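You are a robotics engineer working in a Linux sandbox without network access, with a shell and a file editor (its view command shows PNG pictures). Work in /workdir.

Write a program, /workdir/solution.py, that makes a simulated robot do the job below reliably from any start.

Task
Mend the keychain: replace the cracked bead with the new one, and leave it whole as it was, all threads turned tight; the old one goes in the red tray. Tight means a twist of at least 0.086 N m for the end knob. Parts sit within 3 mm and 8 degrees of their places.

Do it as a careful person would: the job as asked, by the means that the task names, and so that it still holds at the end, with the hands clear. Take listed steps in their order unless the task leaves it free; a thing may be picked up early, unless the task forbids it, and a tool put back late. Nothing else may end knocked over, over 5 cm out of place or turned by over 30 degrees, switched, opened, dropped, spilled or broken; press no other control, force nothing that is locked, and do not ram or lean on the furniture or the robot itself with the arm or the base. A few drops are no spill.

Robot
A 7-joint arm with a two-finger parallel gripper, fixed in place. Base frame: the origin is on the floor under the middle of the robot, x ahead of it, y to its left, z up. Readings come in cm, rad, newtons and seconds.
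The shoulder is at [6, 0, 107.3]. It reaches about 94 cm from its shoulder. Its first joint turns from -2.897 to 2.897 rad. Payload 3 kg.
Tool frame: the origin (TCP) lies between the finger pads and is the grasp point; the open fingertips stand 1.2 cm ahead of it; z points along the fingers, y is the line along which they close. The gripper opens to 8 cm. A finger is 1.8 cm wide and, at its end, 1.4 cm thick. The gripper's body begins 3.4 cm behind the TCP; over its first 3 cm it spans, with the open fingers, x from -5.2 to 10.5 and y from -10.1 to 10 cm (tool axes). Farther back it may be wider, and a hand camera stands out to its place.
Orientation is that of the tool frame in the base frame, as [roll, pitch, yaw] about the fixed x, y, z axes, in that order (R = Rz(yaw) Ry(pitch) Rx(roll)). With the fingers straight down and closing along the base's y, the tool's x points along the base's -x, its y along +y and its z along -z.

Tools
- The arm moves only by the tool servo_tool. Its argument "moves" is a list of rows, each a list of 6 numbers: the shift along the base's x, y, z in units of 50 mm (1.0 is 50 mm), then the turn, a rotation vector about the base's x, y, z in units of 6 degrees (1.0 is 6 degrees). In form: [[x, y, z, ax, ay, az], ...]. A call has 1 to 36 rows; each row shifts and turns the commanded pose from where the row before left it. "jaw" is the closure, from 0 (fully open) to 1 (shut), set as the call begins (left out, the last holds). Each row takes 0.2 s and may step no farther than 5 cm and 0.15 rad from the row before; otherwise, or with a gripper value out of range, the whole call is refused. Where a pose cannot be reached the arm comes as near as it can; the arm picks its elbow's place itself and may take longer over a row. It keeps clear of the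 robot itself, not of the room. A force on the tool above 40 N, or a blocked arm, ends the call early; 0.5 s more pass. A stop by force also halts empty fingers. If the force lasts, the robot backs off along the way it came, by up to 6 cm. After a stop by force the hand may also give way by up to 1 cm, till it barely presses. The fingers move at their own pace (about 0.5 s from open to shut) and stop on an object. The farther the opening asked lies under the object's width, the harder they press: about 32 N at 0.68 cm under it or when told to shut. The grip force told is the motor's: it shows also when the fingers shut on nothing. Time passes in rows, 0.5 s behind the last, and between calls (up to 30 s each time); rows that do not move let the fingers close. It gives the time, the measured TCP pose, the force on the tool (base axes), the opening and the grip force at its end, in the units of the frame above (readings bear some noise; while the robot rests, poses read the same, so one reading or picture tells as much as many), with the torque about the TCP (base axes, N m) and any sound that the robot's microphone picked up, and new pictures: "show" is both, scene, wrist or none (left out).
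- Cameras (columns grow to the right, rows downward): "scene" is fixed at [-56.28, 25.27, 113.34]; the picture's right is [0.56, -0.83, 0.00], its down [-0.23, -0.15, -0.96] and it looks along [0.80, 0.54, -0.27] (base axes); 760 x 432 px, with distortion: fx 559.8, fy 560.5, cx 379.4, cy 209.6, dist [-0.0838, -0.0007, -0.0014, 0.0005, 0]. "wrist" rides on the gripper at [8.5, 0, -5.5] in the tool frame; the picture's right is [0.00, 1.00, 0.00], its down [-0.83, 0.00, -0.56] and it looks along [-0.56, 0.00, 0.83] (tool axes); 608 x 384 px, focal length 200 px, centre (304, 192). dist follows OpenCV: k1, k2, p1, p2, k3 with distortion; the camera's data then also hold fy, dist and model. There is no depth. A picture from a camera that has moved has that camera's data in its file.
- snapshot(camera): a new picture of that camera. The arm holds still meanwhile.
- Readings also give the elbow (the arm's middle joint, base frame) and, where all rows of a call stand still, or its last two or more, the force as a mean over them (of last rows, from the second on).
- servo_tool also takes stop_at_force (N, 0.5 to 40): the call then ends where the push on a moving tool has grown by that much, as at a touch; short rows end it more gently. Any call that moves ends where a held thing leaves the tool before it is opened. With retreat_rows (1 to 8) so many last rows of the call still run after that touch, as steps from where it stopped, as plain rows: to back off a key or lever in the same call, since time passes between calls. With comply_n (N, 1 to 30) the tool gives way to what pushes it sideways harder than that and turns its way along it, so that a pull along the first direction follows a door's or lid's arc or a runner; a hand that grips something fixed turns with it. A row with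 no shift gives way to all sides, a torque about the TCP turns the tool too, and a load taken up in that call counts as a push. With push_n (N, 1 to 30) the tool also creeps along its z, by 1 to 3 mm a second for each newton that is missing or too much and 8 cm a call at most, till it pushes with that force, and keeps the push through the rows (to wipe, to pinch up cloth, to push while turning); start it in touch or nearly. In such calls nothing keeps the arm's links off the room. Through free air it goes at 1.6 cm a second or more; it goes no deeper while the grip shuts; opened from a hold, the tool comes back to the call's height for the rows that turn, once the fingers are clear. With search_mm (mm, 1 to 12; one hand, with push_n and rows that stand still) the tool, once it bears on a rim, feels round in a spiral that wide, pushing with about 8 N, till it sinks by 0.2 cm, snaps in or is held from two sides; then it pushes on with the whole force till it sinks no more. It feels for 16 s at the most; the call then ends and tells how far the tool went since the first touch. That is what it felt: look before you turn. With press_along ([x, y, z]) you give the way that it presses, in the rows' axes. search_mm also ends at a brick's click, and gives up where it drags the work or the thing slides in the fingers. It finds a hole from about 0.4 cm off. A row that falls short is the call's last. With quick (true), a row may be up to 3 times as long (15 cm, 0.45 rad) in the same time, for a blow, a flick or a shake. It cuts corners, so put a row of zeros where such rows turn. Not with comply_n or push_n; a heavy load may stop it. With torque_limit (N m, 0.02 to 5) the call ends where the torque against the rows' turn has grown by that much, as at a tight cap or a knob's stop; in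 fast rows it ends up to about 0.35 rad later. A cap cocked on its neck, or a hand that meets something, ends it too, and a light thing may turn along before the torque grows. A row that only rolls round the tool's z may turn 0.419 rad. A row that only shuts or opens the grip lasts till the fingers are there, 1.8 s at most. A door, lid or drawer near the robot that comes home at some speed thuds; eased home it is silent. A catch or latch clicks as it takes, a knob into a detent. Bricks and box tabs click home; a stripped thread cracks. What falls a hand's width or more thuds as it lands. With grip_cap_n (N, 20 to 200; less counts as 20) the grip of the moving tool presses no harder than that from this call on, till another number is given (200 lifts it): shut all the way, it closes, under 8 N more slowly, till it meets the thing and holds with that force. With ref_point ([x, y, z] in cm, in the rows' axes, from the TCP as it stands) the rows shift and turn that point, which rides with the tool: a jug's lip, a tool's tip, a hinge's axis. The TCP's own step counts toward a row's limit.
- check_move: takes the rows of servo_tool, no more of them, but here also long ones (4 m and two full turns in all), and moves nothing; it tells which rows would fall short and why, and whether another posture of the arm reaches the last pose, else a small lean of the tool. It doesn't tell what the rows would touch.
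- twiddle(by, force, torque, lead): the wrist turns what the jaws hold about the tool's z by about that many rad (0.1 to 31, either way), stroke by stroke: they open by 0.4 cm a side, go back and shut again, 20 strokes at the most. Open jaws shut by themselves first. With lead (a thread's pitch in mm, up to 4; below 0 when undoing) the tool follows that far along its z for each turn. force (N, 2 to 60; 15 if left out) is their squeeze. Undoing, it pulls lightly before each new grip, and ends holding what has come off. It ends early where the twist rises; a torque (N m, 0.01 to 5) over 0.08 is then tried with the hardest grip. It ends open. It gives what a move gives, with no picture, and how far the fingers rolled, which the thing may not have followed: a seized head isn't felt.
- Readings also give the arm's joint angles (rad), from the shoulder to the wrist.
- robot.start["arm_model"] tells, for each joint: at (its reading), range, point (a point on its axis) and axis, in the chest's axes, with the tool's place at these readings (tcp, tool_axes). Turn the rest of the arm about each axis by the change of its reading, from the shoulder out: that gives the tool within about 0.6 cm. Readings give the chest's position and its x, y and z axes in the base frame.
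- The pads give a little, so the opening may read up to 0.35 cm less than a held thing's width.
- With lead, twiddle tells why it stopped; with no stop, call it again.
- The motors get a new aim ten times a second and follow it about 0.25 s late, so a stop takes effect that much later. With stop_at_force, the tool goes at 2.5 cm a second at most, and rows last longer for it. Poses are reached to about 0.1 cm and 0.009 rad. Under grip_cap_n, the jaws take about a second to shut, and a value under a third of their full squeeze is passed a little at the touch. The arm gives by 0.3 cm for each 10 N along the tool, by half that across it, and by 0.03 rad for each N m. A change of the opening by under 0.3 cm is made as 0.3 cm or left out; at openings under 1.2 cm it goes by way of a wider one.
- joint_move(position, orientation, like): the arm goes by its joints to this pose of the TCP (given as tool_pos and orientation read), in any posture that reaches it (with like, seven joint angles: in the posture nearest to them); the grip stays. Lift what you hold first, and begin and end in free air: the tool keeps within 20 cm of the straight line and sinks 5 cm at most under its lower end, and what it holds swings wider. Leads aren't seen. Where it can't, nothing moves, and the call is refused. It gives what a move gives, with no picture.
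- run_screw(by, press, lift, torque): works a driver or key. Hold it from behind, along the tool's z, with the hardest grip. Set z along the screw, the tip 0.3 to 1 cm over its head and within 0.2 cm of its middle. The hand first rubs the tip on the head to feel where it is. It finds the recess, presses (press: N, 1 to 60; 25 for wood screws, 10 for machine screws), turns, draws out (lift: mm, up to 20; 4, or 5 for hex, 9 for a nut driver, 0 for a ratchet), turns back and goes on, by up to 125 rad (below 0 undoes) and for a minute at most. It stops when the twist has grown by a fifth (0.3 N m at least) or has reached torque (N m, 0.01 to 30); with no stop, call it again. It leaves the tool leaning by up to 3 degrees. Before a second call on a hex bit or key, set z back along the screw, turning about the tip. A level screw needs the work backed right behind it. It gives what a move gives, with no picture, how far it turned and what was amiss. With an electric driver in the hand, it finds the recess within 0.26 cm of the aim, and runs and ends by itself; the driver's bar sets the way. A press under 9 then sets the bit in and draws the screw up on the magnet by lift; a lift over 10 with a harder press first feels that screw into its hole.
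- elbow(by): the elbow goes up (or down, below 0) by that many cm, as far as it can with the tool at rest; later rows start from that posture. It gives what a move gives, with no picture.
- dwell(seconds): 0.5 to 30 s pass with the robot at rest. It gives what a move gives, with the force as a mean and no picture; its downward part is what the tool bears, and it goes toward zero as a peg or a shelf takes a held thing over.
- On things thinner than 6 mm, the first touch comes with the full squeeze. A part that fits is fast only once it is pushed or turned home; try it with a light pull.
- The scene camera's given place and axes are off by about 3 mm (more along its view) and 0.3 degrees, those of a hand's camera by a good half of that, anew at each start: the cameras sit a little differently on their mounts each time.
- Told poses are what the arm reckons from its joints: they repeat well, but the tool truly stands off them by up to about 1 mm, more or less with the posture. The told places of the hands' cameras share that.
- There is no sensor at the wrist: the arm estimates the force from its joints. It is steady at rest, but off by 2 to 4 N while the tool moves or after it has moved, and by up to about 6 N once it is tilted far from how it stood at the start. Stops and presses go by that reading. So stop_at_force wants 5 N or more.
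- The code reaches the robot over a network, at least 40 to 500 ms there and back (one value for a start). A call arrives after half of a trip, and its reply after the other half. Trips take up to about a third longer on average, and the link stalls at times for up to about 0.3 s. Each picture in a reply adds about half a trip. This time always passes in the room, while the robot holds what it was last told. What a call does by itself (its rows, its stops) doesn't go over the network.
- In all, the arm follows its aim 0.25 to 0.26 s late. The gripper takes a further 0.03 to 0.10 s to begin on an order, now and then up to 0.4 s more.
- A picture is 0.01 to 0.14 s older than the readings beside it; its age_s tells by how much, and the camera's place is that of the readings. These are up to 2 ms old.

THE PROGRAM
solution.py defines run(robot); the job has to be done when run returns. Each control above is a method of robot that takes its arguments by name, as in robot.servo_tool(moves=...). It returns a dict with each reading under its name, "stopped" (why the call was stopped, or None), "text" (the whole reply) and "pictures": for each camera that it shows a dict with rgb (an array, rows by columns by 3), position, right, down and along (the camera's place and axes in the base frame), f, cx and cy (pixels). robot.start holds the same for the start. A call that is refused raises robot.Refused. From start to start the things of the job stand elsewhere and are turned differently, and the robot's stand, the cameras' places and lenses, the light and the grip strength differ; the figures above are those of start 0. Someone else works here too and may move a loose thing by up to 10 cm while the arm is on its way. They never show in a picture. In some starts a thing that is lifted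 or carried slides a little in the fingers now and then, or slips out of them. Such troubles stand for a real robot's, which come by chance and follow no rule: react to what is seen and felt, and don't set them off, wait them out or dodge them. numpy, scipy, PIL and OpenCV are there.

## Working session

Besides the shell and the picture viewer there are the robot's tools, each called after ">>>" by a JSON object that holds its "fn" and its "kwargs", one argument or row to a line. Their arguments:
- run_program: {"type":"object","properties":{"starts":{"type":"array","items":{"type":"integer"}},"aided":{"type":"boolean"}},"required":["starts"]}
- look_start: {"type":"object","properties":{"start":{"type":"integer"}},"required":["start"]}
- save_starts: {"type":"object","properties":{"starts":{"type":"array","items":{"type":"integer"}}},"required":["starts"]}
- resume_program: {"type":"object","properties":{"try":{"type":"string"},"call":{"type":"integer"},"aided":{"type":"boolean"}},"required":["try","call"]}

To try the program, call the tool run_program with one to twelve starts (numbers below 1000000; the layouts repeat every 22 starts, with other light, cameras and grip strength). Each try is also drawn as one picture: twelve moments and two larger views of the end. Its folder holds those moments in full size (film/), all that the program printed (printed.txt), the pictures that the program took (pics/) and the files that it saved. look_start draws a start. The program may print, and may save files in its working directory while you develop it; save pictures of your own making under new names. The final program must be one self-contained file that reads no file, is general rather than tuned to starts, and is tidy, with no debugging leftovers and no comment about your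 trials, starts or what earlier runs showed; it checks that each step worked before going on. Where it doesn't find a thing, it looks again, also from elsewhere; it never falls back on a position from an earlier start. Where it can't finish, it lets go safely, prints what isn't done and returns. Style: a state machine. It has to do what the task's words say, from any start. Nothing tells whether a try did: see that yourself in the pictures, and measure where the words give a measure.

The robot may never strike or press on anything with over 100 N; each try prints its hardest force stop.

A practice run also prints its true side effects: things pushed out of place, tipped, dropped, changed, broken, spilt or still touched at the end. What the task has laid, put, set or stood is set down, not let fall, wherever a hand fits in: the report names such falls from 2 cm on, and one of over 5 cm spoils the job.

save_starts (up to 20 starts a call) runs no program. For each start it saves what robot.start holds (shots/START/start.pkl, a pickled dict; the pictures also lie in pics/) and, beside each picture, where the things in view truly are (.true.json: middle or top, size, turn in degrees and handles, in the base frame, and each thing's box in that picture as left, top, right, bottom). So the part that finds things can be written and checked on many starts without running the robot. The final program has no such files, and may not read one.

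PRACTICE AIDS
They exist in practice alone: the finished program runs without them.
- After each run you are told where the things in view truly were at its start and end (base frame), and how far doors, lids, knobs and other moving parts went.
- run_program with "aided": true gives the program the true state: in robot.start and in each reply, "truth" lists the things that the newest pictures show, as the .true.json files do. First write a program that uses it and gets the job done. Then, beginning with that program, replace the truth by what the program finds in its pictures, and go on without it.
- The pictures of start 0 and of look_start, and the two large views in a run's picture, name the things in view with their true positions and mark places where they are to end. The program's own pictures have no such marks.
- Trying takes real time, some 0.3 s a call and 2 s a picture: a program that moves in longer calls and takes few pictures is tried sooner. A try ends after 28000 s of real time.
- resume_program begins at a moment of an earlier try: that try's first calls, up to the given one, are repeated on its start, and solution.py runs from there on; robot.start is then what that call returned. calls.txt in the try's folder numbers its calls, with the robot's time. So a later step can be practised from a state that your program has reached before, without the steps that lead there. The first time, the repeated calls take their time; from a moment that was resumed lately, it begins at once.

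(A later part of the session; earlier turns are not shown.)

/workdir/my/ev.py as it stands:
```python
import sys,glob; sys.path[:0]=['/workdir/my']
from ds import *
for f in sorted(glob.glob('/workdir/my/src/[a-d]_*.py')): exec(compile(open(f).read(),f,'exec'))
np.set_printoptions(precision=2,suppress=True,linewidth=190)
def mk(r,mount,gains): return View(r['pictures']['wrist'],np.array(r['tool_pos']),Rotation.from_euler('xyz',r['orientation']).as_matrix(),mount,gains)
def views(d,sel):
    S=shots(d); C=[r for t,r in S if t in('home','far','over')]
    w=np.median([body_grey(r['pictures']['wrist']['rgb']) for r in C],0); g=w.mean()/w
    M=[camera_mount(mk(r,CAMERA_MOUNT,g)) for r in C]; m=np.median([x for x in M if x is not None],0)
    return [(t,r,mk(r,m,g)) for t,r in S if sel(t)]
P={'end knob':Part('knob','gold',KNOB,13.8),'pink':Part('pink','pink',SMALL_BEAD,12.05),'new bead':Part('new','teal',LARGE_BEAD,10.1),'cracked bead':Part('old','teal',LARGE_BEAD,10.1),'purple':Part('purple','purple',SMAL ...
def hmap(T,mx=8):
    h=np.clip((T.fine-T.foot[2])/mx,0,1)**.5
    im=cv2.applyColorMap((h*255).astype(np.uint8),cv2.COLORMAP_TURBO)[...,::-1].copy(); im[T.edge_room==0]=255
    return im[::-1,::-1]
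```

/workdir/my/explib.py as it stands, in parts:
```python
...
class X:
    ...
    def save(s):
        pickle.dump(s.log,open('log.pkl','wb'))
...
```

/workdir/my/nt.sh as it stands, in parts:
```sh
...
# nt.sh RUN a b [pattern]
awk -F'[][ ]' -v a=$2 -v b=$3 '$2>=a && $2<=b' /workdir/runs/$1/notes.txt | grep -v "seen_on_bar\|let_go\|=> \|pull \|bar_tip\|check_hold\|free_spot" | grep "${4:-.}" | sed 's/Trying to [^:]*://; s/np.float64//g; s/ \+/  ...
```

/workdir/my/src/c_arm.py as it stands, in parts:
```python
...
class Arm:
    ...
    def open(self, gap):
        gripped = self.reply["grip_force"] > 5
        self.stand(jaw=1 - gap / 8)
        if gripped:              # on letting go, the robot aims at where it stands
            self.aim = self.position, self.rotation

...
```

```bash
cd /workdir && cat my/src/b_terrain.py my/src/c_arm.py
```

```text
# ---------------------------------------------------------------------------------------------
# Poses of the hand, and the room that it needs
# ---------------------------------------------------------------------------------------------

class Pose(NamedTuple):
    """The hand looks down, its camera faces along the heading, and a pitch lifts the camera."""
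    position: np.ndarray
    heading: float
    pitch: float = 0.0

    @property
    def rotation(self):
        c, s = np.cos(self.pitch), np.sin(self.pitch)
        ahead = direction(self.heading)
        return np.array([s * UP - c * ahead, (-ahead[1], ahead[0], 0), -c * UP - s * ahead]).T

    def at(self, position):
        return self._replace(position=position)

    def raised(self, by):
        return self.at(self.position + by * UP)

    def toward(self, other, share):
        return Pose(*(a + share * (b - a) for a, b in zip(self, other)))

    def wrist(self):
        """The middle and the axes of the joint that bends the hand against the forearm."""
        along, outward = self.rotation[:, 2], direction(azimuth(self.position))
        aside = unit(outward - (outward @ along) * along)
        middle = self.position - WRIST_BACK * along - WRIST_ASIDE * aside
        return middle, np.array([along, aside, np.cross(along, aside)])

    def body(self):
        """Points on the hand and the wrist, without the fingers, from the TCP."""
        middle, axes = self.wrist()
        return np.vstack([HAND_BODY @ self.rotation.T, middle - self.position + WRIST_DRUM @ axes])

    def too_far(self):
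        return np.linalg.norm(self.wrist()[0] - SHOULDER) > WRIST_REACH

    def reachable(self):
        angle = azimuth(self.position)
        return (TURN_RANGE[0] <= self.heading - angle <= TURN_RANGE[1] and angle < LEFTMOST_LOW
                and not self.too_far())

    def drawn_in(self):
        """This pose, moved toward the robot as far as the arm's reach calls for."""
        pose = self
        while pose.too_far():
            pose = pose.at(pose.position - 0.5 * direction(azimuth(pose.position)))
        return pose


def headings(point, step):
    """The headings that the wrist allows at a point."""
    return azimuth(point) + np.arange(TURN_RANGE[0] + 0.1, TURN_RANGE[1], step)


def poses_at(point, pitches):
    return [Pose(point, heading, pitch) for heading in headings(point, 0.15) for pitch in pitches]


def slab(xs, ys, z):
    spread = [np.linspace(*span, 2 + int(np.ptp(span) / 1.2)) for span in (xs, ys)]
    return np.stack(np.meshgrid(*spread, z), -1).reshape(-1, 3)


HAND_BODY = np.vstack([
    slab((-2.2, 2.2), (-10.1, 10.1), -3.4), slab((-3.2, 3.2), (-10.1, 10.1), (-5.5, -10)),
    slab((-5.2, -2.2), (-1.7, 1.7), (-4.4, -8.7)), slab((-2.5, 2.5), (-11, 0), (-12.5, -16)),
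    slab((7, 9.5), (-1.6, 1.6), -4.8), slab((3.2, 10.9), (-1.6, 1.6), (-6.5, -9)),
    4.4 * ring(UP, 24) - 10.3 * UP, 5.5 * ring(UP, 30) - 15.8 * UP])
WRIST_DRUM = np.vstack([5.8 * ring(UP, 24) + z * UP for z in np.linspace(-12, 12, 17)])


def fingers(gap):
    """Points on both fingers, in the tool frame."""
    one = np.array([(x, gap / 2 + share * thickness, z)
                    for x in (-0.9, 0, 0.9) for share in (0, 0.5, 1)
                    for z, thickness in ((1.2, 1.4), (-0.8, 1.6), (-2.8, 2.6))])
    return np.vstack([one, one * (1, -1, 1)])


# ---------------------------------------------------------------------------------------------
# The table and what stands on it
# ---------------------------------------------------------------------------------------------

CELL, SPAN = 0.5, 50.0
LEVELS = {"table": 0.0, "red": 0.4, "board": 0.6, "wood": 1.2}     # things known by their colour
TRAY_RIM, SMALL_THING, CARD_SLOPE = 1.8, 3.0, 2.0
KEYCHAIN_RADIUS, KEYCHAIN_TOP, CLAMP_RADIUS = 1.3, 14.7, 2.3
FINGER_ROW = 245                 # the fingers show in a picture from this row down


def patches(mask):
    """The connected patches of a mask, the largest first."""
    labels, count = ndimage.label(mask)
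    sizes = np.bincount(labels.ravel(), minlength=count + 1)[1:]
    return (labels == 1 + k for k in np.argsort(-sizes))


class Terrain:
    """A height map around the keychain. Its first index runs away from the robot."""

    def __init__(self, foot, view):
        self.foot = foot
        ahead = direction(azimuth(foot))
        self.frame = np.array([ahead, np.cross(UP, ahead)])
        steps = np.arange(-SPAN, SPAN + CELL / 2, CELL)
        self.points = foot + np.stack(np.meshgrid(steps, steps, indexing="ij"), -1) @ self.frame
        around = view.read(view.hsv, foot + np.vstack([r * ring(UP, 60) for r in (6, 8, 10, 12)]))
        near = np.abs(around[:, None, 0] - around[:, 0]) < 8
        hue, saturation, _ = np.median(around[near[near.sum(1).argmax()]], axis=0)
        self.table_colour = (hue - 20, hue + 20, 0.5 * saturation, 2.2 * saturation)
        self.level = np.full(self.points.shape[:2], np.inf)

    def cells(self, points):
        index = np.rint(((points - self.foot) @ self.frame.T + SPAN) / CELL).astype(int)
        return tuple(np.moveaxis(np.clip(index, 0, len(self.level) - 1), -1, 0))

    def update(self, views):
        """A cell is as low as the lowest known thing seen on it, if the air over it is clear."""
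        level, clear = np.full_like(self.level, np.inf), False
        for view, (colour, height) in product(views, LEVELS.items()):
            mask = view.select(*COLOURS.get(colour, self.table_colour))
            mask[FINGER_ROW:] = 0
            heights = (0, TRAY_RIM) if colour == "red" else (height,)      # walls hide the table
            seen = np.all([view.read(mask, self.points + z * UP) > 0.6 for z in heights], axis=0)
            seen = ndimage.binary_opening(seen, np.ones((3, 3)))
            level[seen] = np.minimum(level[seen], height)
            clear |= view.read(mask, self.points + max(height, 1.0) * UP) > 0.6
        self.level = np.where(np.isfinite(level) & clear, level, self.level)
        self.derive()

    def occupy(self, point, radius):
        self.level[level_distance(self.points, point) < radius + 0.2] = np.inf
        self.derive()

    def shows_bare(self, view, point, radius):
        disc = self.points[level_distance(self.points, point) < radius]
        return view.read(view.select(*self.table_colour), disc).mean() > 0.85

    def derive(self):
        level = self.level.copy()
        for patch in islice(patches(level == LEVELS["board"]), 3):
            if patch.sum() * CELL ** 2 > 450:          # a wall of the board's colour
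                level[patch] = np.inf
        low = next(patches(ndimage.binary_closing(np.isfinite(level), np.ones((3, 3)))), False)
        seams = ndimage.grey_dilation(np.where(np.isfinite(level), level, 0), 3)
        height = np.where(low, np.where(np.isfinite(level), level, seams), SMALL_THING)
        red = next(patches(level == LEVELS["red"]), None)
        floor = np.zeros((1, 2)) if red is None else self.points[red][:, :2]
        self.tray_box = cv2.minAreaRect(floor.astype(np.float32))
        height[(np.abs(self.tray_inset(self.points)) < CELL) & low] = TRAY_RIM
        self.low, self.bare = low, height == 0
        # Large unknown things are taken to rise like the leaning card, from their near edge on.
        in_front = np.cumsum(low, axis=0) == 0
        large = ndimage.binary_opening(~low, np.ones((8, 8)), border_value=1) & ~in_front
        ramp = np.zeros_like(height)
        for row in range(1, len(ramp)):
            ramp[row] = (ramp[row - 1] + CARD_SLOPE * CELL) * large[row]
        height = np.where(in_front, 0, np.maximum(height, np.minimum(ramp, 27)))
        self.fine = self.foot[2] + height
        self.padded = cv2.dilate(self.fine, cv2.getStructuringElement(cv2.MORPH_ELLIPSE, (5, 5)))
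        self.coarse = cv2.dilate(self.padded, np.ones((3, 3)))
        by_keychain = level_distance(self.points, self.foot) < KEYCHAIN_RADIUS + 1.7
        self.coarse[by_keychain] = self.foot[2] + KEYCHAIN_TOP
        self.elbow_room = CELL * ndimage.distance_transform_edt(self.bare)
        self.edge_room = CELL * ndimage.distance_transform_edt(~in_front)

    def depths(self, pose, offsets, heights):
        """How deep points at these offsets from the TCP lie under the heights."""
        points = pose.position + offsets
        return heights[self.cells(points)] - points[:, 2]

    def room(self, pose, gap=4.0, tight=False):
        """How far the hand stays from the open keychain; below 0 if its body meets anything."""
        body = pose.body()
        if self.depths(pose, body, self.fine if tight else self.padded).max() > -0.2:
            return -1.0
        hand = pose.position + np.vstack([body, fingers(gap) @ pose.rotation.T])
        low = hand[hand[:, 2] < self.foot[2] + ROD_TOP + 0.5]
        return level_distance(low, self.foot).min(initial=99) - KEYCHAIN_RADIUS

    def finger_depths(self, pose, gap):
        return self.depths(pose, fingers(gap) @ pose.rotation.T, self.fine)

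    def meets_tray(self, pose, gap):
        """Whether the fingers would land or close on the tray's wall."""
        tips = slab((-0.9, 0.9), (-gap / 2 - 1.5, gap / 2 + 1.5), (1.2, 0))
        insets = self.tray_inset(pose.position + tips @ pose.rotation.T)
        return insets.max() > -0.25 and insets.min() < 0.5

    def safe_height(self, pose, gap):
        """The height from which on the hand, and what it may hold, can move about."""
        nose = np.vstack([fingers(gap), slab((-1, 1), (-gap / 2, gap / 2), 1.7)])
        hand = np.vstack([pose.body(), nose @ pose.rotation.T])
        return pose.position[2] + self.depths(pose, hand, self.coarse).max() + 1.0

    def route(self, start, goal, gap):
        """Poses from start to goal that stay low and in reach, and rise over what is in the way."""
        turn = abs(goal.heading - start.heading) + abs(goal.pitch - start.pitch)
        count = 1 + int(max(level_distance(start.position, goal.position) / 2, turn / 0.13))
        poses = [start, *(start.toward(goal, k / count).drawn_in() for k in range(1, count)), goal]
        heights = np.array([self.safe_height(pose, gap) for pose in poses])
        heights = np.maximum(heights, min(start.position[2], goal.position[2]))
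        heights = ndimage.maximum_filter1d(heights, 3)
        heights[[0, -1]] = np.maximum(heights[[0, -1]], (start.position[2], goal.position[2]))
        apart = np.abs(np.subtract.outer(range(count + 1), range(count + 1)))
        heights = (heights - 4.0 * apart).max(1)
        return [pose.at(at_height(pose.position, z)) for pose, z in zip(poses, heights)] + [goal]

    def in_sight(self, eye, point):
        line = np.linspace(point + 2.5 * unit(eye - point), eye, 30)
        heights = np.where(level_distance(line, self.foot) < CLAMP_RADIUS,
                           self.foot[2] + KEYCHAIN_TOP, self.fine[self.cells(line)])
        return np.all(line[:, 2] >= heights)

    def lies_free(self, point):
        """Whether mostly table or other low things surround a point."""
        return self.low[self.cells(point + 2.5 * ring(UP, 16))].mean() > 0.4

    def way_out(self, point):
        """The direction from a point that has the lowest ground, short of the tray's wall."""
        def obstruction(way):
            swath = point + 3 * way + np.vstack([r * ring(UP, 24) for r in (1.2, 2.2, 3.2)])
            past_wall = self.in_tray(swath) != self.in_tray(point)
            return np.mean(self.fine[self.cells(swath)] + 3 * past_wall)
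        return min(ring(UP, 24), key=obstruction)

    def tray_inset(self, points):
        """How far points lie within the outer edge of the red tray."""
        middle, size, angle = self.tray_box
        sides = np.array([direction(np.radians(angle + turn)) for turn in (0, 90)])
        return (np.array(size) / 2 + CELL / 4 - np.abs((points - (*middle, 0)) @ sides.T)).min(-1)

    def in_tray(self, points):
        return self.tray_inset(points) > 0.3

    def tray(self):
        """The middle of the red tray's floor, or None."""
        middle, size, _ = self.tray_box
        plausible = 6 < min(size) and max(size) < 15
        return at_height(middle, self.foot[2] + LEVELS["red"]) if plausible else None


# ---------------------------------------------------------------------------------------------
# The arm
# ---------------------------------------------------------------------------------------------

FAST, CARRY, GENTLE, CREEP = 2.5, 1.5, 1.0, 0.15     # cm a row
GRIP_FORCE, TOUCH_FORCE = 24, 6                      # N
FRONT = 1.2                                          # the azimuth at which the search begins
LOOKOUT_RADIUS, LOOKOUT_HEIGHT = 48.0, 112.0
ELBOW_UP = [FRONT, -0.1, 0, 2, 0, 1, 0]              # joint angles


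def around_shoulder(angle, radius, z):
    return Pose(at_height(SHOULDER + radius * direction(angle), z), angle)


def row(shift, turn):
    return [*(shift / 5).tolist(), *(np.degrees(turn) / 6).tolist()]


class Arm:
    """Moves in terms of poses, and keeps track of the pose that the robot was last told."""

    def __init__(self, robot):
        self.robot = robot
        self.gains, self.mount = np.ones(3), CAMERA_MOUNT
        self.note(robot.start)

    def note(self, reply):
        self.reply, self.gap = reply, reply["finger_gap"]
        self.position = np.array(reply["tool_pos"], float)
        self.rotation = Rotation.from_euler("xyz", reply["orientation"]).as_matrix()
        self.aim = self.position, self.rotation

    @property
    def pose(self):
        heading = np.arctan2(-self.rotation[0, 1], self.rotation[1, 1])
        wound = azimuth(self.position) - self.reply["joint angles"][6]
        heading += 2 * np.pi * round((wound - heading) / (2 * np.pi))
        return Pose(self.position, heading, np.arctan2(self.rotation[2, 0], -self.rotation[2, 2]))

    def servo(self, rows, **options):
        """Run rows. True if a touch that was asked for ended them; any other stop is trouble."""
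        self.note(self.robot.servo_tool(moves=rows, **options))
        stop = self.reply["stopped"]
        if stop and not ("stop_at_force" in options and "force" in stop):
            raise Trouble(stop)
        return bool(stop)

    def follow(self, poses, step=FAST, **options):
        """Go through poses; True if a touch ended the move."""
        (position, rotation), rows = self.aim, []
        for pose in poses:
            shift = pose.position - position
            turn = Rotation.from_matrix(pose.rotation @ rotation.T).as_rotvec()
            count = 1 + int(max(np.linalg.norm(shift) / step, np.linalg.norm(turn) / 0.14))
            rows += [row(shift / count, turn / count)] * count
            position, rotation = pose.position, pose.rotation
        for first in range(0, len(rows), 36):
            if self.servo(rows[first:first + 36], **options):
                return True
        if np.linalg.norm(self.position - position) > 0.8:
            raise Trouble("the arm fell short of its aim")
        # The readings are trusted a little, so that the aim cannot drift away from the robot's own.
        drift = Rotation.from_matrix(self.rotation @ rotation.T).as_rotvec()
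        self.aim = (position + 0.25 * (self.position - position),
                    Rotation.from_rotvec(0.25 * drift).as_matrix() @ rotation)
        return False

    def move(self, goal, step=FAST, **options):
        start = self.pose
        count = 1 + int(abs(goal.heading - start.heading) / 1.5)
        poses = [start.toward(goal, k / count) for k in range(1, count + 1)]
        return self.follow(poses, step, **options)

    def feel(self, goal, step=CREEP):
        """Move down slowly until the hand touches something; True if it did."""
        return (self.move(goal, step, stop_at_force=TOUCH_FORCE)
                or self.position[2] > goal.position[2] + 0.18)

    def roll(self, angle):
        """Turn about the tool's own axis; above 0 is the way that tightens."""
        count = 1 + int(abs(angle) / 0.38)
        self.servo([row(np.zeros(3), self.rotation[:, 2] * angle / count)] * count)

    def stand(self, **options):
        aim = self.aim
        self.servo([[0] * 6], **options)
        self.aim = aim

    def open(self, gap):
        gripped = self.reply["grip_force"] > 5
        self.stand(jaw=1 - gap / 8)
        if gripped:              # on letting go, the robot aims at where it stands
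            self.aim = self.position, self.rotation

    def grip(self, force=GRIP_FORCE):
        self.stand(jaw=1, grip_cap_n=force)

    def picture(self):
        self.stand(show="wrist")
        return self.reply["pictures"]["wrist"]

    def look(self):
        return View(self.picture(), self.position, self.rotation, self.mount, self.gains)

    def calibrate(self, views):
        """Take the camera's place on the hand from views with fully open fingers."""
        mounts = [mount for mount in map(camera_mount, views) if mount is not None]
        if mounts:
            self.mount = np.median(mounts, axis=0)
        for view in views:
            view.eye = view.tool + view.rotation @ self.mount

    def balance_white(self):
        grey = body_grey(self.picture()["rgb"])
        self.gains = grey.mean() / grey

    def lift_elbow(self):
        """The elbow drifts to one side as the hand turns about; bring it back up."""
        if abs(self.reply["joint angles"][2]) > 0.5:
            self.note(self.robot.elbow(by=20))

    def come_to_front(self):
        """Bring the hand up in front, by way of the side if the arm is hooked round the mast."""
        self.move(self.pose.at(at_height(self.position, max(self.position[2], LOOKOUT_HEIGHT - 4))))
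        front = around_shoulder(FRONT, LOOKOUT_RADIUS, LOOKOUT_HEIGHT)
        straight = row(front.position - self.position, (front.heading - self.pose.heading) * UP)
        if "would fall short" in self.robot.check_move(moves=[straight]):
            start, side = azimuth(self.position), 3.1
            self.move(self.pose.at(around_shoulder(start, 56, 110).position))
            outer = [(angle, 53, 110) for angle in np.linspace(start, side, 5)[1:]]
            inner = [(angle, 10, 121) for angle in np.linspace(side, FRONT, 4)]
            for place in (*outer, (side, 30, 121), *inner, (FRONT, 30, 121)):
                self.move(around_shoulder(*place))
        self.move(front)
        if abs(self.reply["joint angles"][2]) > 0.15:          # the elbow hangs to one side
            angles = Rotation.from_matrix(front.rotation).as_euler("xyz")
            self.note(self.robot.joint_move(position=front.position.tolist(),
                                            orientation=angles.tolist(), like=ELBOW_UP))
```

```bash
cd /workdir && cat my/src/a_vision.py
```

```text
"""Replace the cracked bead of a keychain that stands upright in its holder.

The knob is unscrewed, the knob and the pink bead are put aside, the cracked bead goes into the red
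tray, and the new bead, the pink bead and the knob go back on. Everything is found with the wrist
camera. Lengths are in cm and angles in rad, in the base frame unless said otherwise.
"""
from collections import Counter
from contextlib import suppress
from dataclasses import dataclass
from enum import Enum
from itertools import islice, product
from typing import NamedTuple

import cv2
import numpy as np
from scipy import ndimage
from scipy.optimize import least_squares
from scipy.spatial.transform import Rotation

UP = np.array([0.0, 0.0, 1.0])

# The robot. Points of the hand are in the tool frame.
SHOULDER = np.array([6.0, 0.0, 107.3])
WRIST_BACK, WRIST_ASIDE, WRIST_REACH = 20.7, 8.8, 70.6
LEFTMOST_HIGH, LEFTMOST_LOW = 1.9, 2.2       # azimuths beyond which the elbow nears the mast
TURN_RANGE = (-1.8, 3.2)                     # heading of the hand less the azimuth of the arm
PITCH_RANGE = (-0.48, 0.76)                  # beyond these the hand meets the surface it works on
CAMERA_MOUNT = np.array([8.5, 0.0, -5.5])
OPEN_PADS = np.array([[-0.166, -4.592, 0.327], [-0.166, 4.592, 0.327]])

# Colours as (lowest hue, highest hue, least saturation, most saturation).
COLOURS = {
    "pink": (312, 348, 0.35, 1.0),
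    "teal": (165, 195, 0.45, 1.0),
    "gold": (30, 75, 0.38, 1.0),
    "brass": (39, 75, 0.38, 1.0),            # the part of gold that wood does not share
    "rod": (15, 75, 0.3, 1.0),               # gold that mirrors the beads
    "purple": (252, 290, 0.35, 1.0),
    "red": (349, 368, 0.65, 1.0),
    "wood": (24, 39, 0.45, 0.85),
    "board": (235, 300, 0.06, 0.3),
    "chip": (0, 60, 0.08, 0.4),
}


class Trouble(Exception):
    """A step did not work; the state machine looks again and repeats it."""


def unit(v):
    return v / np.linalg.norm(v, axis=-1, keepdims=True)


def level_distance(a, b):
    return np.linalg.norm((a - b)[..., :2], axis=-1)


def at_height(point, z):
    return np.array([point[0], point[1], z])


def direction(angle):
    return np.array([np.cos(angle), np.sin(angle), 0.0])


def azimuth(point):
    """The direction of a point from the shoulder; the cut lies behind the robot's right side."""
    return (np.arctan2(point[1] - SHOULDER[1], point[0] - SHOULDER[0]) + 2) % (2 * np.pi) - 2


def cross_axes(axis):
    u = unit(np.cross(axis, [1.0, 0.0, 0.0] if abs(axis[0]) < 0.8 else [0.0, 1.0, 0.0]))
    return np.array([u, np.cross(axis, u)])


def ring(axis, count):
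    t = np.linspace(0, 2 * np.pi, count, endpoint=False)
    return np.c_[np.cos(t), np.sin(t)] @ cross_axes(axis)


# ---------------------------------------------------------------------------------------------
# The parts
# ---------------------------------------------------------------------------------------------

@dataclass(eq=False)
class Part:
    """A convex solid of revolution, with the pose in which it was last seen."""
    name: str
    colour: str
    profile: np.ndarray          # (radius, height) of its rings
    seat: float                  # height of its middle over the table when it is on the bar
    centre: np.ndarray = None
    axis: np.ndarray = None

    @property
    def radius(self):
        return self.profile[:, 0].max()

    @property
    def half_height(self):
        return self.profile[:, 1].max()

    @property
    def telling_colour(self):
        return "brass" if self.colour == "gold" else self.colour

    @property
    def reversible(self):
        return self.profile[-1, 0] > 0

    @property
    def rests(self):
        """The tilts at which it can lie."""
        return np.radians([0, 45, 58, 74, 90] + ([] if self.reversible else [106, 122, 135, 180]))

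    def surface(self, centre, axis):
        rings = self.profile[:, None, :1] * ring(axis, 32) + self.profile[:, None, 1:] * axis
        return centre + rings.reshape(-1, 3)

    def extent(self, cosine):
        """How far it reaches from its middle in directions with this cosine to its axis."""
        cosine = np.clip(cosine, -1, 1)[..., None]
        return (self.profile[:, 0] * np.sqrt(1 - cosine ** 2) + self.profile[:, 1] * cosine).max(-1)


def barrel(radius, half_height):
    z = np.linspace(-1, 1, 9)
    return np.c_[radius * np.sqrt(1 - 0.62 * z * z), half_height * z]


SMALL_BEAD = barrel(1.015, 0.85)
LARGE_BEAD = barrel(1.274, 1.1)
KNOB = np.array([[0.65, -0.9], [0.96, -0.6], [0.96, 0.25], [0.72, 0.76], [0.0, 0.9]])
ROD_END = np.array([[0.2, -0.5], [0.2, -0.12], [0.12, 0.0]])
ROD_TOP = 13.5


# ---------------------------------------------------------------------------------------------
# Pictures
# ---------------------------------------------------------------------------------------------

class View:
    """A white-balanced wrist picture with the place of its camera."""

    def __init__(self, picture, tool, rotation, mount, gains):
        self.rgb = (picture["rgb"] * gains / 255).astype(np.float32)
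        self.hsv = cv2.cvtColor(self.rgb, cv2.COLOR_RGB2HSV)
        self.axes = np.array([picture["right"], picture["down"], picture["along"]])
        self.tool, self.rotation = tool, rotation
        self.eye = tool + rotation @ mount
        self.focal = picture["f"]
        self.middle = np.array([picture["cx"], picture["cy"]]) - 0.5
        self.masks = {}

    def project(self, points):
        local = (points - self.eye) @ self.axes.T
        return self.middle + self.focal * local[..., :2] / np.maximum(local[..., 2:], 1e-3)

    def rays(self, pixels):
        flat = (pixels - self.middle) / self.focal
        return unit(flat @ self.axes[:2] + self.axes[2])

    def select(self, low, high, least, most):
        hue, saturation, value = np.moveaxis(self.hsv, -1, 0)
        inside = ((hue - low) % 360 < high - low) & (saturation > least) & (saturation <= most)
        return (inside & (value > 0.1)).astype(np.float32)

    def mask(self, colour):
        if colour not in self.masks:
            self.masks[colour] = self.select(*COLOURS[colour])
        return self.masks[colour]

    def read(self, image, points):
        """The values of an image where these points of the room appear (0 outside it)."""
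        return sample(image, self.project(points))

    def blobs(self, colour):
        """The middles, in pixels, of the patches of a colour."""
        mask = cv2.morphologyEx(self.mask(colour), cv2.MORPH_CLOSE, np.ones((3, 3)))
        _, _, stats, middles = cv2.connectedComponentsWithStats(mask.astype(np.uint8))
        return middles[1:][stats[1:, 4] >= 5]


def sample(image, pixels):
    grid = np.clip(pixels, -9, 9999).astype(np.float32).reshape(len(pixels), -1, 2)
    values = cv2.remap(image, grid, None, cv2.INTER_LINEAR)
    return values.reshape(pixels.shape[:-1] + image.shape[2:])


def body_grey(rgb):
    """The colour of the gripper's grey body, which fills the foot of every wrist picture."""
    return np.median(rgb[-10:-2, 150:-150].reshape(-1, 3), axis=0)


def camera_mount(view):
    """Where the camera truly sits on the hand, from the two black pads of the open fingers."""
    value, rays = view.hsv[..., 2], []
    for pad in OPEN_PADS:
        left, top = (view.project(view.tool + view.rotation @ pad) - 43).astype(int)
        window = value[top:top + 86, left:left + 86]
        dark = np.percentile(window, 8)
        mask = (window < dark + 0.28 * (body_grey(view.rgb).max() - dark)).astype(np.uint8)
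        mask = cv2.morphologyEx(mask, cv2.MORPH_OPEN, np.ones((5, 5)))
        count, _, stats, middles = cv2.connectedComponentsWithStats(mask)
        if count < 2 or not 1000 < stats[1:, 4].max() < 2000:
            return None
        rays.append(view.rays(middles[1 + stats[1:, 4].argmax()] + (left, top)) @ view.rotation)
    across = np.array([np.eye(3) - np.outer(ray, ray) for ray in rays])
    return np.linalg.solve(across.sum(0), np.einsum("ijk,ik->j", across, OPEN_PADS))


OUTLINE_POINTS = 48
FINEST = 16                      # pixels per cm; closer views are no better, as edges mirror things


def outline(view, points):
    """Evenly spread pixels on the outline of a convex body, and their outward normals."""
    hull = cv2.convexHull(view.project(points).astype(np.float32))[:, 0].astype(float)
    sides = np.roll(hull, -1, axis=0) - hull
    run = np.r_[0, np.cumsum(np.linalg.norm(sides, axis=1))]
    along = (np.arange(OUTLINE_POINTS) + 0.5) / OUTLINE_POINTS * run[-1]
    side = np.searchsorted(run, along) - 1
    tangents = unit(sides[side])
    return hull[side] + tangents * (along - run[side])[:, None], tangents[:, ::-1] * (1, -1)


def tangent_planes(view, part, centre, axis, reach):
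    """Planes through the camera that touch the part, from its edges within reach pixels of a pose.

    Each row holds a plane's outward normal, its offset and the pixels per cm at the part.
    """
    pixels, normals = outline(view, part.surface(centre, axis))
    scale = view.focal / np.linalg.norm(centre - view.eye)

    def across(image, steps):
        return sample(image, pixels[:, None] + steps[:, None] * normals[:, None])

    steps = np.arange(-reach, reach + 0.1, 0.5) * max(1, scale / FINEST)
    fall = sum(weight * (across(view.mask(part.colour), steps - d)
                         - across(view.mask(part.colour), steps + d))
               for d, weight in ((0.25, 0.3), (1, 1), (2, 1)))
    best = np.argmax(fall - 0.03 * np.abs(steps), axis=1)
    found = fall[np.arange(len(best)), best] > 1.5
    pixels = pixels + steps[best, None] * normals
    for _ in range(2):           # to a fraction of a pixel: where the two colours mix evenly
        chroma = across(view.rgb, np.linspace(-2.5, 2.5, 11))
        chroma -= chroma.mean(-1, keepdims=True)
        chroma -= chroma[:, -2:].mean(1, keepdims=True)
        inner = chroma[:, :2].mean(1)
        contrast = (inner ** 2).sum(1) + 1e-9
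        share = np.clip(np.einsum("ijk,ik->ij", chroma, inner) / contrast[:, None], 0, 1)
        pixels = pixels + (share.sum(1) / 2 - 2.75)[:, None] * normals
    found &= contrast > 0.06 ** 2
    offsets = ((view.middle - pixels) * normals).sum(1)
    planes = unit(np.c_[normals * view.focal, offsets] @ view.axes)
    return np.c_[planes, planes @ view.eye, np.full(len(planes), min(scale, FINEST))][found]


def misfit(planes, part, centre, axis):
    """By how many pixels each edge lies outside the part in this pose."""
    normals = planes[:, :3]
    return (planes[:, 3] - normals @ centre - part.extent(normals @ axis)) * planes[:, 4]


class Sighting(NamedTuple):
    centre: np.ndarray
    axis: np.ndarray
    score: float                 # share of the outline that the pictures bear out


def best_of(sightings):
    return max(sightings, key=lambda sighting: sighting.score)


def fit_part(views, part, centre, axis=UP, spread=(1, 1, 1), frame=np.eye(3), reach=6):
    """Fit a part's outline in the views. Its middle is known to spread along the frame's axes."""
    known = centre
    for reach in (reach, (reach + 2) / 2, 2):
        planes = np.vstack([tangent_planes(v, part, centre, axis, reach) for v in views])

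        def residuals(c):
            errors = misfit(planes, part, c, axis)
            softened = np.sign(errors) * np.sqrt(np.log1p((4 * errors / reach) ** 2)) * reach / 4
            return np.r_[softened, (c - known) @ frame / spread]

        centre = least_squares(residuals, centre, x_scale=0.1).x
    hits = np.sum(np.abs(misfit(planes, part, centre, axis)) < 1.4)
    return Sighting(centre, axis, hits / (OUTLINE_POINTS * len(views)))


def likeliest(views, part, places):
    """The place at which the views agree best on a patch of the part's colour and size."""
    votes = 1.0
    for view in views:
        size = view.focal * part.radius / np.linalg.norm(places.mean(0) - view.eye)
        blurred = cv2.GaussianBlur(view.mask(part.telling_colour), (0, 0), 0.5 * size)
        votes = votes * (0.05 + view.read(blurred, places))
    return places[np.argmax(votes)]


def roundness(view, part, places):
    """How well the part's colour fills its outline at each place, less how far it spills over."""
    sights = unit(places - view.eye)
    sides = unit(np.cross(sights, view.axes[1]))
    circles = part.radius * ring(UP, 12)[:, :2] @ np.stack([sides, np.cross(sights, sides)], axis=1)
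    mask = view.mask(part.telling_colour)
    core, rim, around = (view.read(mask, places[:, None] + share * circles).mean(1)
                         for share in (0.35, 0.7, 1.6))
    return (core + rim) / 2 - around


def grid(middle, spans, step):
    steps = [np.arange(-span, span + step / 2, step) for span in spans]
    return middle + np.stack(np.meshgrid(*steps), -1).reshape(-1, 3)


def hole_evidence(views, part, centre, ends):
    """For each direction: above 0 if an end face there would show a hole, below 0 if none."""
    faces = centre + part.half_height * ends
    rings = np.array([ring(end, 12) for end in ends])
    total, weight = 0.0, 0.1
    for view in views:
        facing = np.maximum((unit(view.eye - faces) * ends).sum(1) - 0.25, 0) ** 2
        hole = view.read(view.hsv[..., 2], faces[:, None] + 0.12 * rings).mean(1)
        rim = np.percentile(view.read(view.hsv[..., 2], faces[:, None] + 0.47 * rings), 30, axis=1)
        total = total + facing * (np.clip(1 - hole / np.maximum(rim, 0.05), -0.1, 0.6) - 0.2)
        weight = weight + facing
    return total / weight


def fit_loose_part(views, part, centre):
    """Find a part that may lie any way up, from its outlines and its hole."""
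    rests = [(tilt, turn) for tilt in part.rests
             for turn in np.linspace(0, 2 * np.pi, 1 + int(72 * np.sin(tilt)), endpoint=False)]
    axes = np.array([np.sin(tilt) * direction(turn) + np.cos(tilt) * UP for tilt, turn in rests])
    seen = fit_part(views, part, centre)
    for _ in range(2):
        planes = np.vstack([tangent_planes(v, part, seen.centre, seen.axis, 3) for v in views])
        if len(planes) < 20:
            break
        slopes = planes[:, :3] * planes[:, 4:]
        costs = []
        for axis in axes:
            errors = misfit(planes, part, seen.centre, axis)
            weighted = slopes / (1 + errors[:, None] ** 2)
            errors -= slopes @ np.linalg.solve(weighted.T @ slopes + np.eye(3), weighted.T @ errors)
            costs.append(np.log1p((errors / 0.5) ** 2).mean())
        below, above = (hole_evidence(views, part, seen.centre, end * axes) for end in (-1, 1))
        holes = below + (above if part.reversible else -above)
        seen = fit_part(views, part, seen.centre, axes[np.argmin(costs - 0.4 * holes)], reach=3)
    return seen


def damaged_shares(views, part, centre, axis):
    """For each view, the share of a bead's side that shows thin dark cracks or pale chips."""
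    sides = np.array([ring(axis, 120)] * 13)
    heights = np.linspace(-0.75, 0.75, 13)[:, None, None] * part.half_height
    points = centre + sides * np.interp(heights, *part.profile.T[::-1]) + heights * axis
    shares = []
    for view in views:
        size = 1 + 2 * round(0.14 * view.focal / np.linalg.norm(centre - view.eye))
        filled = cv2.morphologyEx(view.hsv[..., 2], cv2.MORPH_CLOSE, np.ones((size, size)))
        damage = np.maximum(view.hsv[..., 2] < 0.8 * filled, view.mask("chip"))
        facing = (unit(view.eye - points) * unit(points - centre)).sum(-1) > 0.6
        shares.append(view.read(damage, points)[facing].sum() / max(facing.sum(), 1))
    return shares


def find_rod(views, rod, pivot, tips, lowest):
    """Of these places for the tip of a rod, the one that has its colour in line with the pivot."""
    shares = (np.linspace(lowest, tips[0, 2] - 0.15, 8) - pivot[2]) / (tips[0, 2] - pivot[2])
    lines = pivot + shares[:, None] * (tips - pivot)[:, None]
    votes = np.prod([view.read(cv2.GaussianBlur(view.mask(rod.colour), (0, 0), 2), lines).mean(1)
                     for view in views], axis=0)
    return fit_part(views, rod, tips[np.argmax(votes)], spread=(0.1, 0.1, 0.02), reach=3)


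def find_keychain(views, pink, others):
    """The foot of the bar: under a pink patch that has the other parts' colours in line with it."""
    best, foot = 0.3, None
    for view in views:
        for pixel in view.blobs(pink.colour):
            feet = view.eye + np.outer(np.arange(10, 90, 0.2), view.rays(pixel)) - pink.seat * UP
            votes = [np.mean([v.read(v.mask(part.colour), feet + part.seat * UP + shift)
                              for shift in grid(0, (0.3, 0.3, 0), 0.6) for v in views], axis=0)
                     for part in (pink, *others)]
            score = np.prod(votes, axis=0) ** (1 / len(votes))
            if score.max() > best:
                best, foot = score.max(), feet[score.argmax()]
    return foot
```

```bash
cd /workdir && cat runs/040_start20/printed.txt | cut -c1-150 | head -40; echo; wc -l runs/040_start20/notes.txt; grep -n "Trying" runs/040_start20/notes.txt | head -12 | cut -c1-200; cat my/dev.py | head -80
```

```text
37 troubles; Not done: start the end knob on its thread; tighten the end knob; check the keyc

451 runs/040_start20/notes.txt
30:[179 290] >> Trying to put the cracked bead in the red tray: injected
35:[197 328] >> Trying to put the cracked bead in the red tray: stopped in row 20: the held thing left the tool; the commanded pose is now the measured one
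52:[257 438] >> Trying to thread the new bead: stopped in row 4: the held thing left the tool; the commanded pose is now the measured one
64:[290 497] >> Trying to thread the new bead: injected
75:[333 576] >> Trying to thread the new bead: injected
98:[414 719] >> Trying to thread the pink bead: injected
108:[453 794] >> Trying to thread the pink bead: injected
131:[523 920] >> Trying to start the end knob on its thread: injected
142:[632 1127] >> Trying to start the end knob on its thread: the end knob is nowhere to be seen
153:[746 1342] >> Trying to start the end knob on its thread: the end knob is nowhere to be seen
164:[861 1566] >> Trying to start the end knob on its thread: the end knob is nowhere to be seen
175:[973 1774] >> Trying to start the end knob on its thread: the end knob is nowhere to be seen


# ======================= development wrapper =======================
import pickle, sys, time, traceback
np.set_printoptions(precision=2, suppress=True, linewidth=200)
class Proxy:
    def __init__(s, robot):
        s.r = robot; s.start = robot.start; s.Refused = robot.Refused; s.log = [('start', {}, dict(robot.start))]; s.truth = {}; s.t = 0; s.out = open('notes.txt', 'w'); s.hook = None
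    def say(s, *a):
        print('[%d %.0f]' % (len(s.log) - 1, s.t), *a, file=s.out, flush=True)
    def __getattr__(s, name):
        def call(**kw):
            tag = '/'.join([f.name for f in traceback.extract_stack()[:-1] if f.name not in ('run', 'wrapped', '<module>', 'servo', 'follow', 'picture', 'stand') and 'solution' in f.filename])
            if s.hook: s.hook(name, kw, tag)
            r = getattr(s.r, name)(**kw)
            s.log.append((tag, kw, dict(r))); s.t = r.get('time', s.t)
            if r.get('pictures') and r.get('truth'): s.truth = r['truth']
            snd = [l for l in r['text'].split('\n') if 'sound' in l]
            if snd or (r.get('stopped') and ('feel' not in tag or 'as much' not in r['stopped'])): s.say('  !', tag, (r.get('stopped') or '')[:70], snd, r.get('fingers rolled', ''))
            return r
        return call
def true_of(px, part, centre):
    n = 'small bead' if part.name in ('pink bead', 'purple bead') else part.name
    L = [t for t in px.truth if t['name'] == n]
    if not L: return ''
    t = min(L, key=lambda t: np.linalg.norm(np.array(t['centre']) - centre))
    return 'err %s tilt %s yaw %s' % (centre - t['centre'], t['tilt'], t['yaw'])
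def trace(px):
    def wrap(name, after):
        f = getattr(Job, name)
        def wrapped(self, *a, **k):
            r = f(self, *a, **k); m = after(self, r, *a, **k)
            if m is not None: px.say(name, m)
            return r
        setattr(Job, name, wrapped)
    tl = lambda p: round(float(np.degrees(np.arccos(np.clip(p.axis[2], -1, 1)))))
    wrap('seen_on_bar', lambda s, r, v, p, **k: f'{p.name} ' + (f'{p.centre - s.foot} {true_of(px, p, p.centre)}' if r else 'no'))
    wrap('examine', lambda s, r, p, pl: f'{p.name} at {pl} ' + (f'-> {p.centre} tilt {tl(p)} | {true_of(px, p, p.centre)}' if r else 'no'))
    wrap('pull', lambda s, r, *a: r)
    wrap('survey', lambda s, r, *a: f'{a} tray {np.array(s.terrain.tray_box[1])}')
    wrap('bar_tip', lambda s, r, v: r - s.foot)
    wrap('roll_free', lambda s, r, p: str(s.terrain.way_out(p.centre)) + str(s.arm.pose[1:]))
    wrap('best_grasp', lambda s, r, p: r and f'{r[0].position - p.centre} turn {r[0].heading - azimuth(r[0].position):.2f} pitch {r[0].pitch:.2f} gap {r[1]:.1f} room {s.terrain.room(*r):.1f}')
    wrap('free_spot', lambda s, r, p: f'{r[0]} turn {r[1] - azimuth(r[0]):.2f} pitch {p:.2f} from bar {level_distance(r[0], s.foot):.1f}')
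    wrap('take', lambda s, r, p: None if len(px.log) > 3 and 'unscrew' in px.log[-1][0] else f'{p.name} {s.hold.centre} {s.hold.axis} gap {s.arm.gap}')
    wrap('check_hold', lambda s, r: f'{s.hold.centre} {true_of(px, s.hold.part, s.arm.position + s.arm.rotation @ s.hold.centre)}')
    wrap('let_go', lambda s, r: '')
    for st in list(State)[:-1]: wrap(st.name.lower(), lambda s, r: f'=> {r.name}')
    off = Job.offers
    def offers(self, *a, **k):
        for d in off(self, *a, **k):
            px.say('offer depth %.2f' % d); yield d
    Job.offers = offers
def inject(px, job): pass
def run(robot):
    px = Proxy(robot); trace(px); job = Job(px); inject(px, job)
    said = []
    globals()['print'] = lambda *a, **k: __import__('builtins').print(*a, **k) if k else (px.say('>>', *a), said.append(str(a[0])))
    try: job.run()
    except Exception:
        px.say(traceback.format_exc()); print('CRASH', traceback.format_exc()[-90:])
    finally:
        print(len(said) - 1, 'troubles;', said[-1][:80], flush=True); pickle.dump(px.log, open('log2.pkl', 'wb'))
_grip = Arm.grip
def grip(self, force=GRIP_FORCE):
    if force == 20 and self.robot.truth:
        self.look(); self.robot.say('before twist', [t['yaw'] for t in self.robot.truth if t['name'] in ('end knob', 'keychain bar')])
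    _grip(self, force)
Arm.grip = grip
```

```bash
cd /workdir && sed -n 120,165p runs/040_start20/notes.txt | sed 's/np.float64//g' | cut -c1-170; ls runs/040_start20/pics | awk -F_ '$1>=523 && $1<=640' | tr '\n' ' ' | cut -c1-600; ls runs/040_start20/pics | wc -l; ls runs/040_start20/pics | head -5; ls -la runs/040_start20; cat my/lg.py
```

```text
[494 863] seen_on_bar pink bead [-0.01  0.06 12.05] err [ 0.01 -0.04  0.  ] tilt 0 yaw -28.0
[494 863] thread_pink => SCREW_ON
[501 872] seen_on_bar end knob no
[501 872] seen_on_bar pink bead [-0.02  0.07 12.04] err [ 0.   -0.03 -0.  ] tilt 0 yaw -28.0
[501 872] bar_tip [-0.01  0.03 13.49]
[510 893] examine end knob at [11.37 69.04 74.97] -> [11.38 69.02 74.91] tilt 0 | err [-0.02  0.02  0.01] tilt 0 yaw -54.0
[510 893] best_grasp [0.  0.  0.4] turn 1.75 pitch 0.00 gap 3.3 room 4.1
[516 906] take end knob [ 0.09 -0.    0.38] [ 0. -0. -1.] gap 1.92
[520 916] check_hold [ 0.09 -0.    0.38] err [-0.02 -0.02 -0.03] tilt 0 yaw 31.0
[521 918] INJECT fall end knob [-0.05 -3.8  16.17]
[523 920] let_go 
[523 920] >> Trying to start the end knob on its thread: injected
[532 933] seen_on_bar end knob no
[532 933] seen_on_bar pink bead [-0.03  0.08 12.03] err [-0.01 -0.02 -0.01] tilt 0 yaw -28.0
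[532 933] bar_tip [-0.03  0.02 13.49]
[539 942] seen_on_bar end knob no
[548 957] survey (False,) tray [ 8.69 10.72]
[573 1007] examine end knob at [ 5.51 76.68 75.55] no
[581 1026] examine end knob at [20.99 75.52 74.35] no
[598 1056] survey (True,) tray [ 8.73 10.79]
[623 1108] examine end knob at [ 5.51 76.68 75.55] no
[632 1127] examine end knob at [20.97 75.52 74.35] no
[632 1127] >> Trying to start the end knob on its thread: the end knob is nowhere to be seen
[643 1144] seen_on_bar end knob no
[643 1144] seen_on_bar pink bead [-0.01  0.06 12.06] err [ 0.01 -0.04  0.01] tilt 0 yaw -28.0
[643 1144] bar_tip [ 0.    0.02 13.49]
[650 1152] seen_on_bar end knob no
[659 1168] survey (False,) tray [ 8.6  10.65]
[685 1218] examine end knob at [ 5.51 76.68 75.55] no
[693 1236] examine end knob at [20.99 75.49 74.35] no
[711 1268] survey (True,) tray [ 8.64 10.73]
[736 1321] examine end knob at [ 6.01 76.71 75.55] no
[746 1342] examine end knob at [21.   75.47 74.35] no
[746 1342] >> Trying to start the end knob on its thread: the end knob is nowhere to be seen
[757 1358] seen_on_bar end knob no
[757 1358] seen_on_bar pink bead [-0.02  0.05 12.05] err [-0.   -0.05 -0.  ] tilt 0 yaw -28.0
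[757 1358] bar_tip [-0.02  0.01 13.5 ]
[764 1367] seen_on_bar end knob no
[773 1382] survey (False,) tray [10.5  8.5]
[800 1438] examine end knob at [ 6.01 76.71 75.55] no
[809 1459] examine end knob at [20.86 75.23 74.35] no
[827 1492] survey (True,) tray [ 8.63 10.79]
[851 1543] examine end knob at [ 6.01 76.71 75.55] no
[861 1566] examine end knob at [20.94 75.45 74.35] no
[861 1566] >> Trying to start the end knob on its thread: the end knob is nowhere to be seen
[872 1582] seen_on_bar end knob no
523_wrist.json 523_wrist.png 525_wrist.json 525_wrist.png 530_wrist.json 530_wrist.png 536_wrist.json 536_wrist.png 544_wrist.json 544_wrist.png 546_wrist.json 546_wrist.png 548_wrist.json 548_wrist.png 551_wrist.json 551_wrist.png 553_wrist.json 553_wrist.png 555_wrist.json 555_wrist.png 558_wrist.json 558_wrist.png 561_wrist.json 561_wrist.png 563_wrist.json 563_wrist.png 565_wrist.json 565_wrist.png 569_wrist.json 569_wrist.png 575_wrist.json 575_wrist.png 584_wrist.json 584_wrist.png 586_wrist.json 586_wrist.png 588_wrist.json 588_wrist.png 591_wrist.json 591_wrist.png 593_wrist.json 593_w
3202
000_scene.json
000_scene.png
000_wrist.json
000_wrist.png
020_wrist.json
total 1109320
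drwxr-xr-x   4 agent agent       4096 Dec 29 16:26 .
drwxr-xr-x 128 agent agent       4096 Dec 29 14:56 ..
-rw-r--r--   1 agent agent      92017 Jan  1  1970 calls.txt
drwxr-xr-x   2 agent agent       4096 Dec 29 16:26 film
-rw-r--r--   1 agent agent    1293963 Jan  1  1970 film.png
-rw-r--r--   1 agent agent 1134297075 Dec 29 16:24 log2.pkl
-rw-r--r--   1 agent agent      26361 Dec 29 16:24 notes.txt
drwxr-xr-x   2 agent agent     122880 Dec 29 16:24 pics
-rw-r--r--   1 agent agent         94 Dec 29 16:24 printed.txt
-rw-r--r--   1 agent agent      77337 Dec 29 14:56 solution.py
from ev import *
def log2(d): return pickle.load(open(f'/workdir/runs/{d}/log2.pkl','rb'))
def pics(d,a=0,b=9999): return [(i,t,r) for i,(t,kw,r) in enumerate(log2(d)) if a<=i<=b and r.get('pictures') and 'wrist' in r['pictures']]
def cal2(d):
    C=[r for i,t,r in pics(d) if t.startswith('find') and r['finger_gap']>7.9][:7]
    w=body_grey(C[0]['pictures']['wrist']['rgb']); g=w.mean()/w
    M=[camera_mount(mk(r,CAMERA_MOUNT,g)) for r in C]; return np.median([x for x in M if x is not None],0),g
def views2(d,a,b):
    m,g=cal2(d); return [(i,r,mk(r,m,g)) for i,t,r in pics(d,a,b)]
if __name__=='__main__':
    d,a,b=sys.argv[1],int(sys.argv[2]),int(sys.argv[3])
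    box=tuple(map(int,sys.argv[4].split(','))) if len(sys.argv)>4 else None
    L=[(f'{i} '+'/'.join(t.split('/')[-3:]),r['pictures']['wrist']['rgb']) for i,t,r in pics(d,a,b)]
    sheet(L,box=box,scale=float(sys.argv[5]) if len(sys.argv)>5 else 1,cols=int(sys.argv[6]) if len(sys.argv)>6 else 3)
```

```bash
cd /workdir && df -h . | tail -1; python - <<'E'
from PIL import Image, ImageDraw
import os
d='runs/040_start20/pics/'
ids=[548,551,553,555,558,561,563,565,569]
W,H=608,384
S=Image.new('RGB',(W*3,H*3))
for k,i in enumerate(ids):
    im=Image.open(d+f'{i}_wrist.png').convert('RGB'); ImageDraw.Draw(im).text((5,5),str(i),fill=(255,255,0)); S.paste(im,((k%3)*W,(k//3)*H))
S.save('my/z.png')
E
```

```text
/dev/vda        252G   19G   64G  23% /
```

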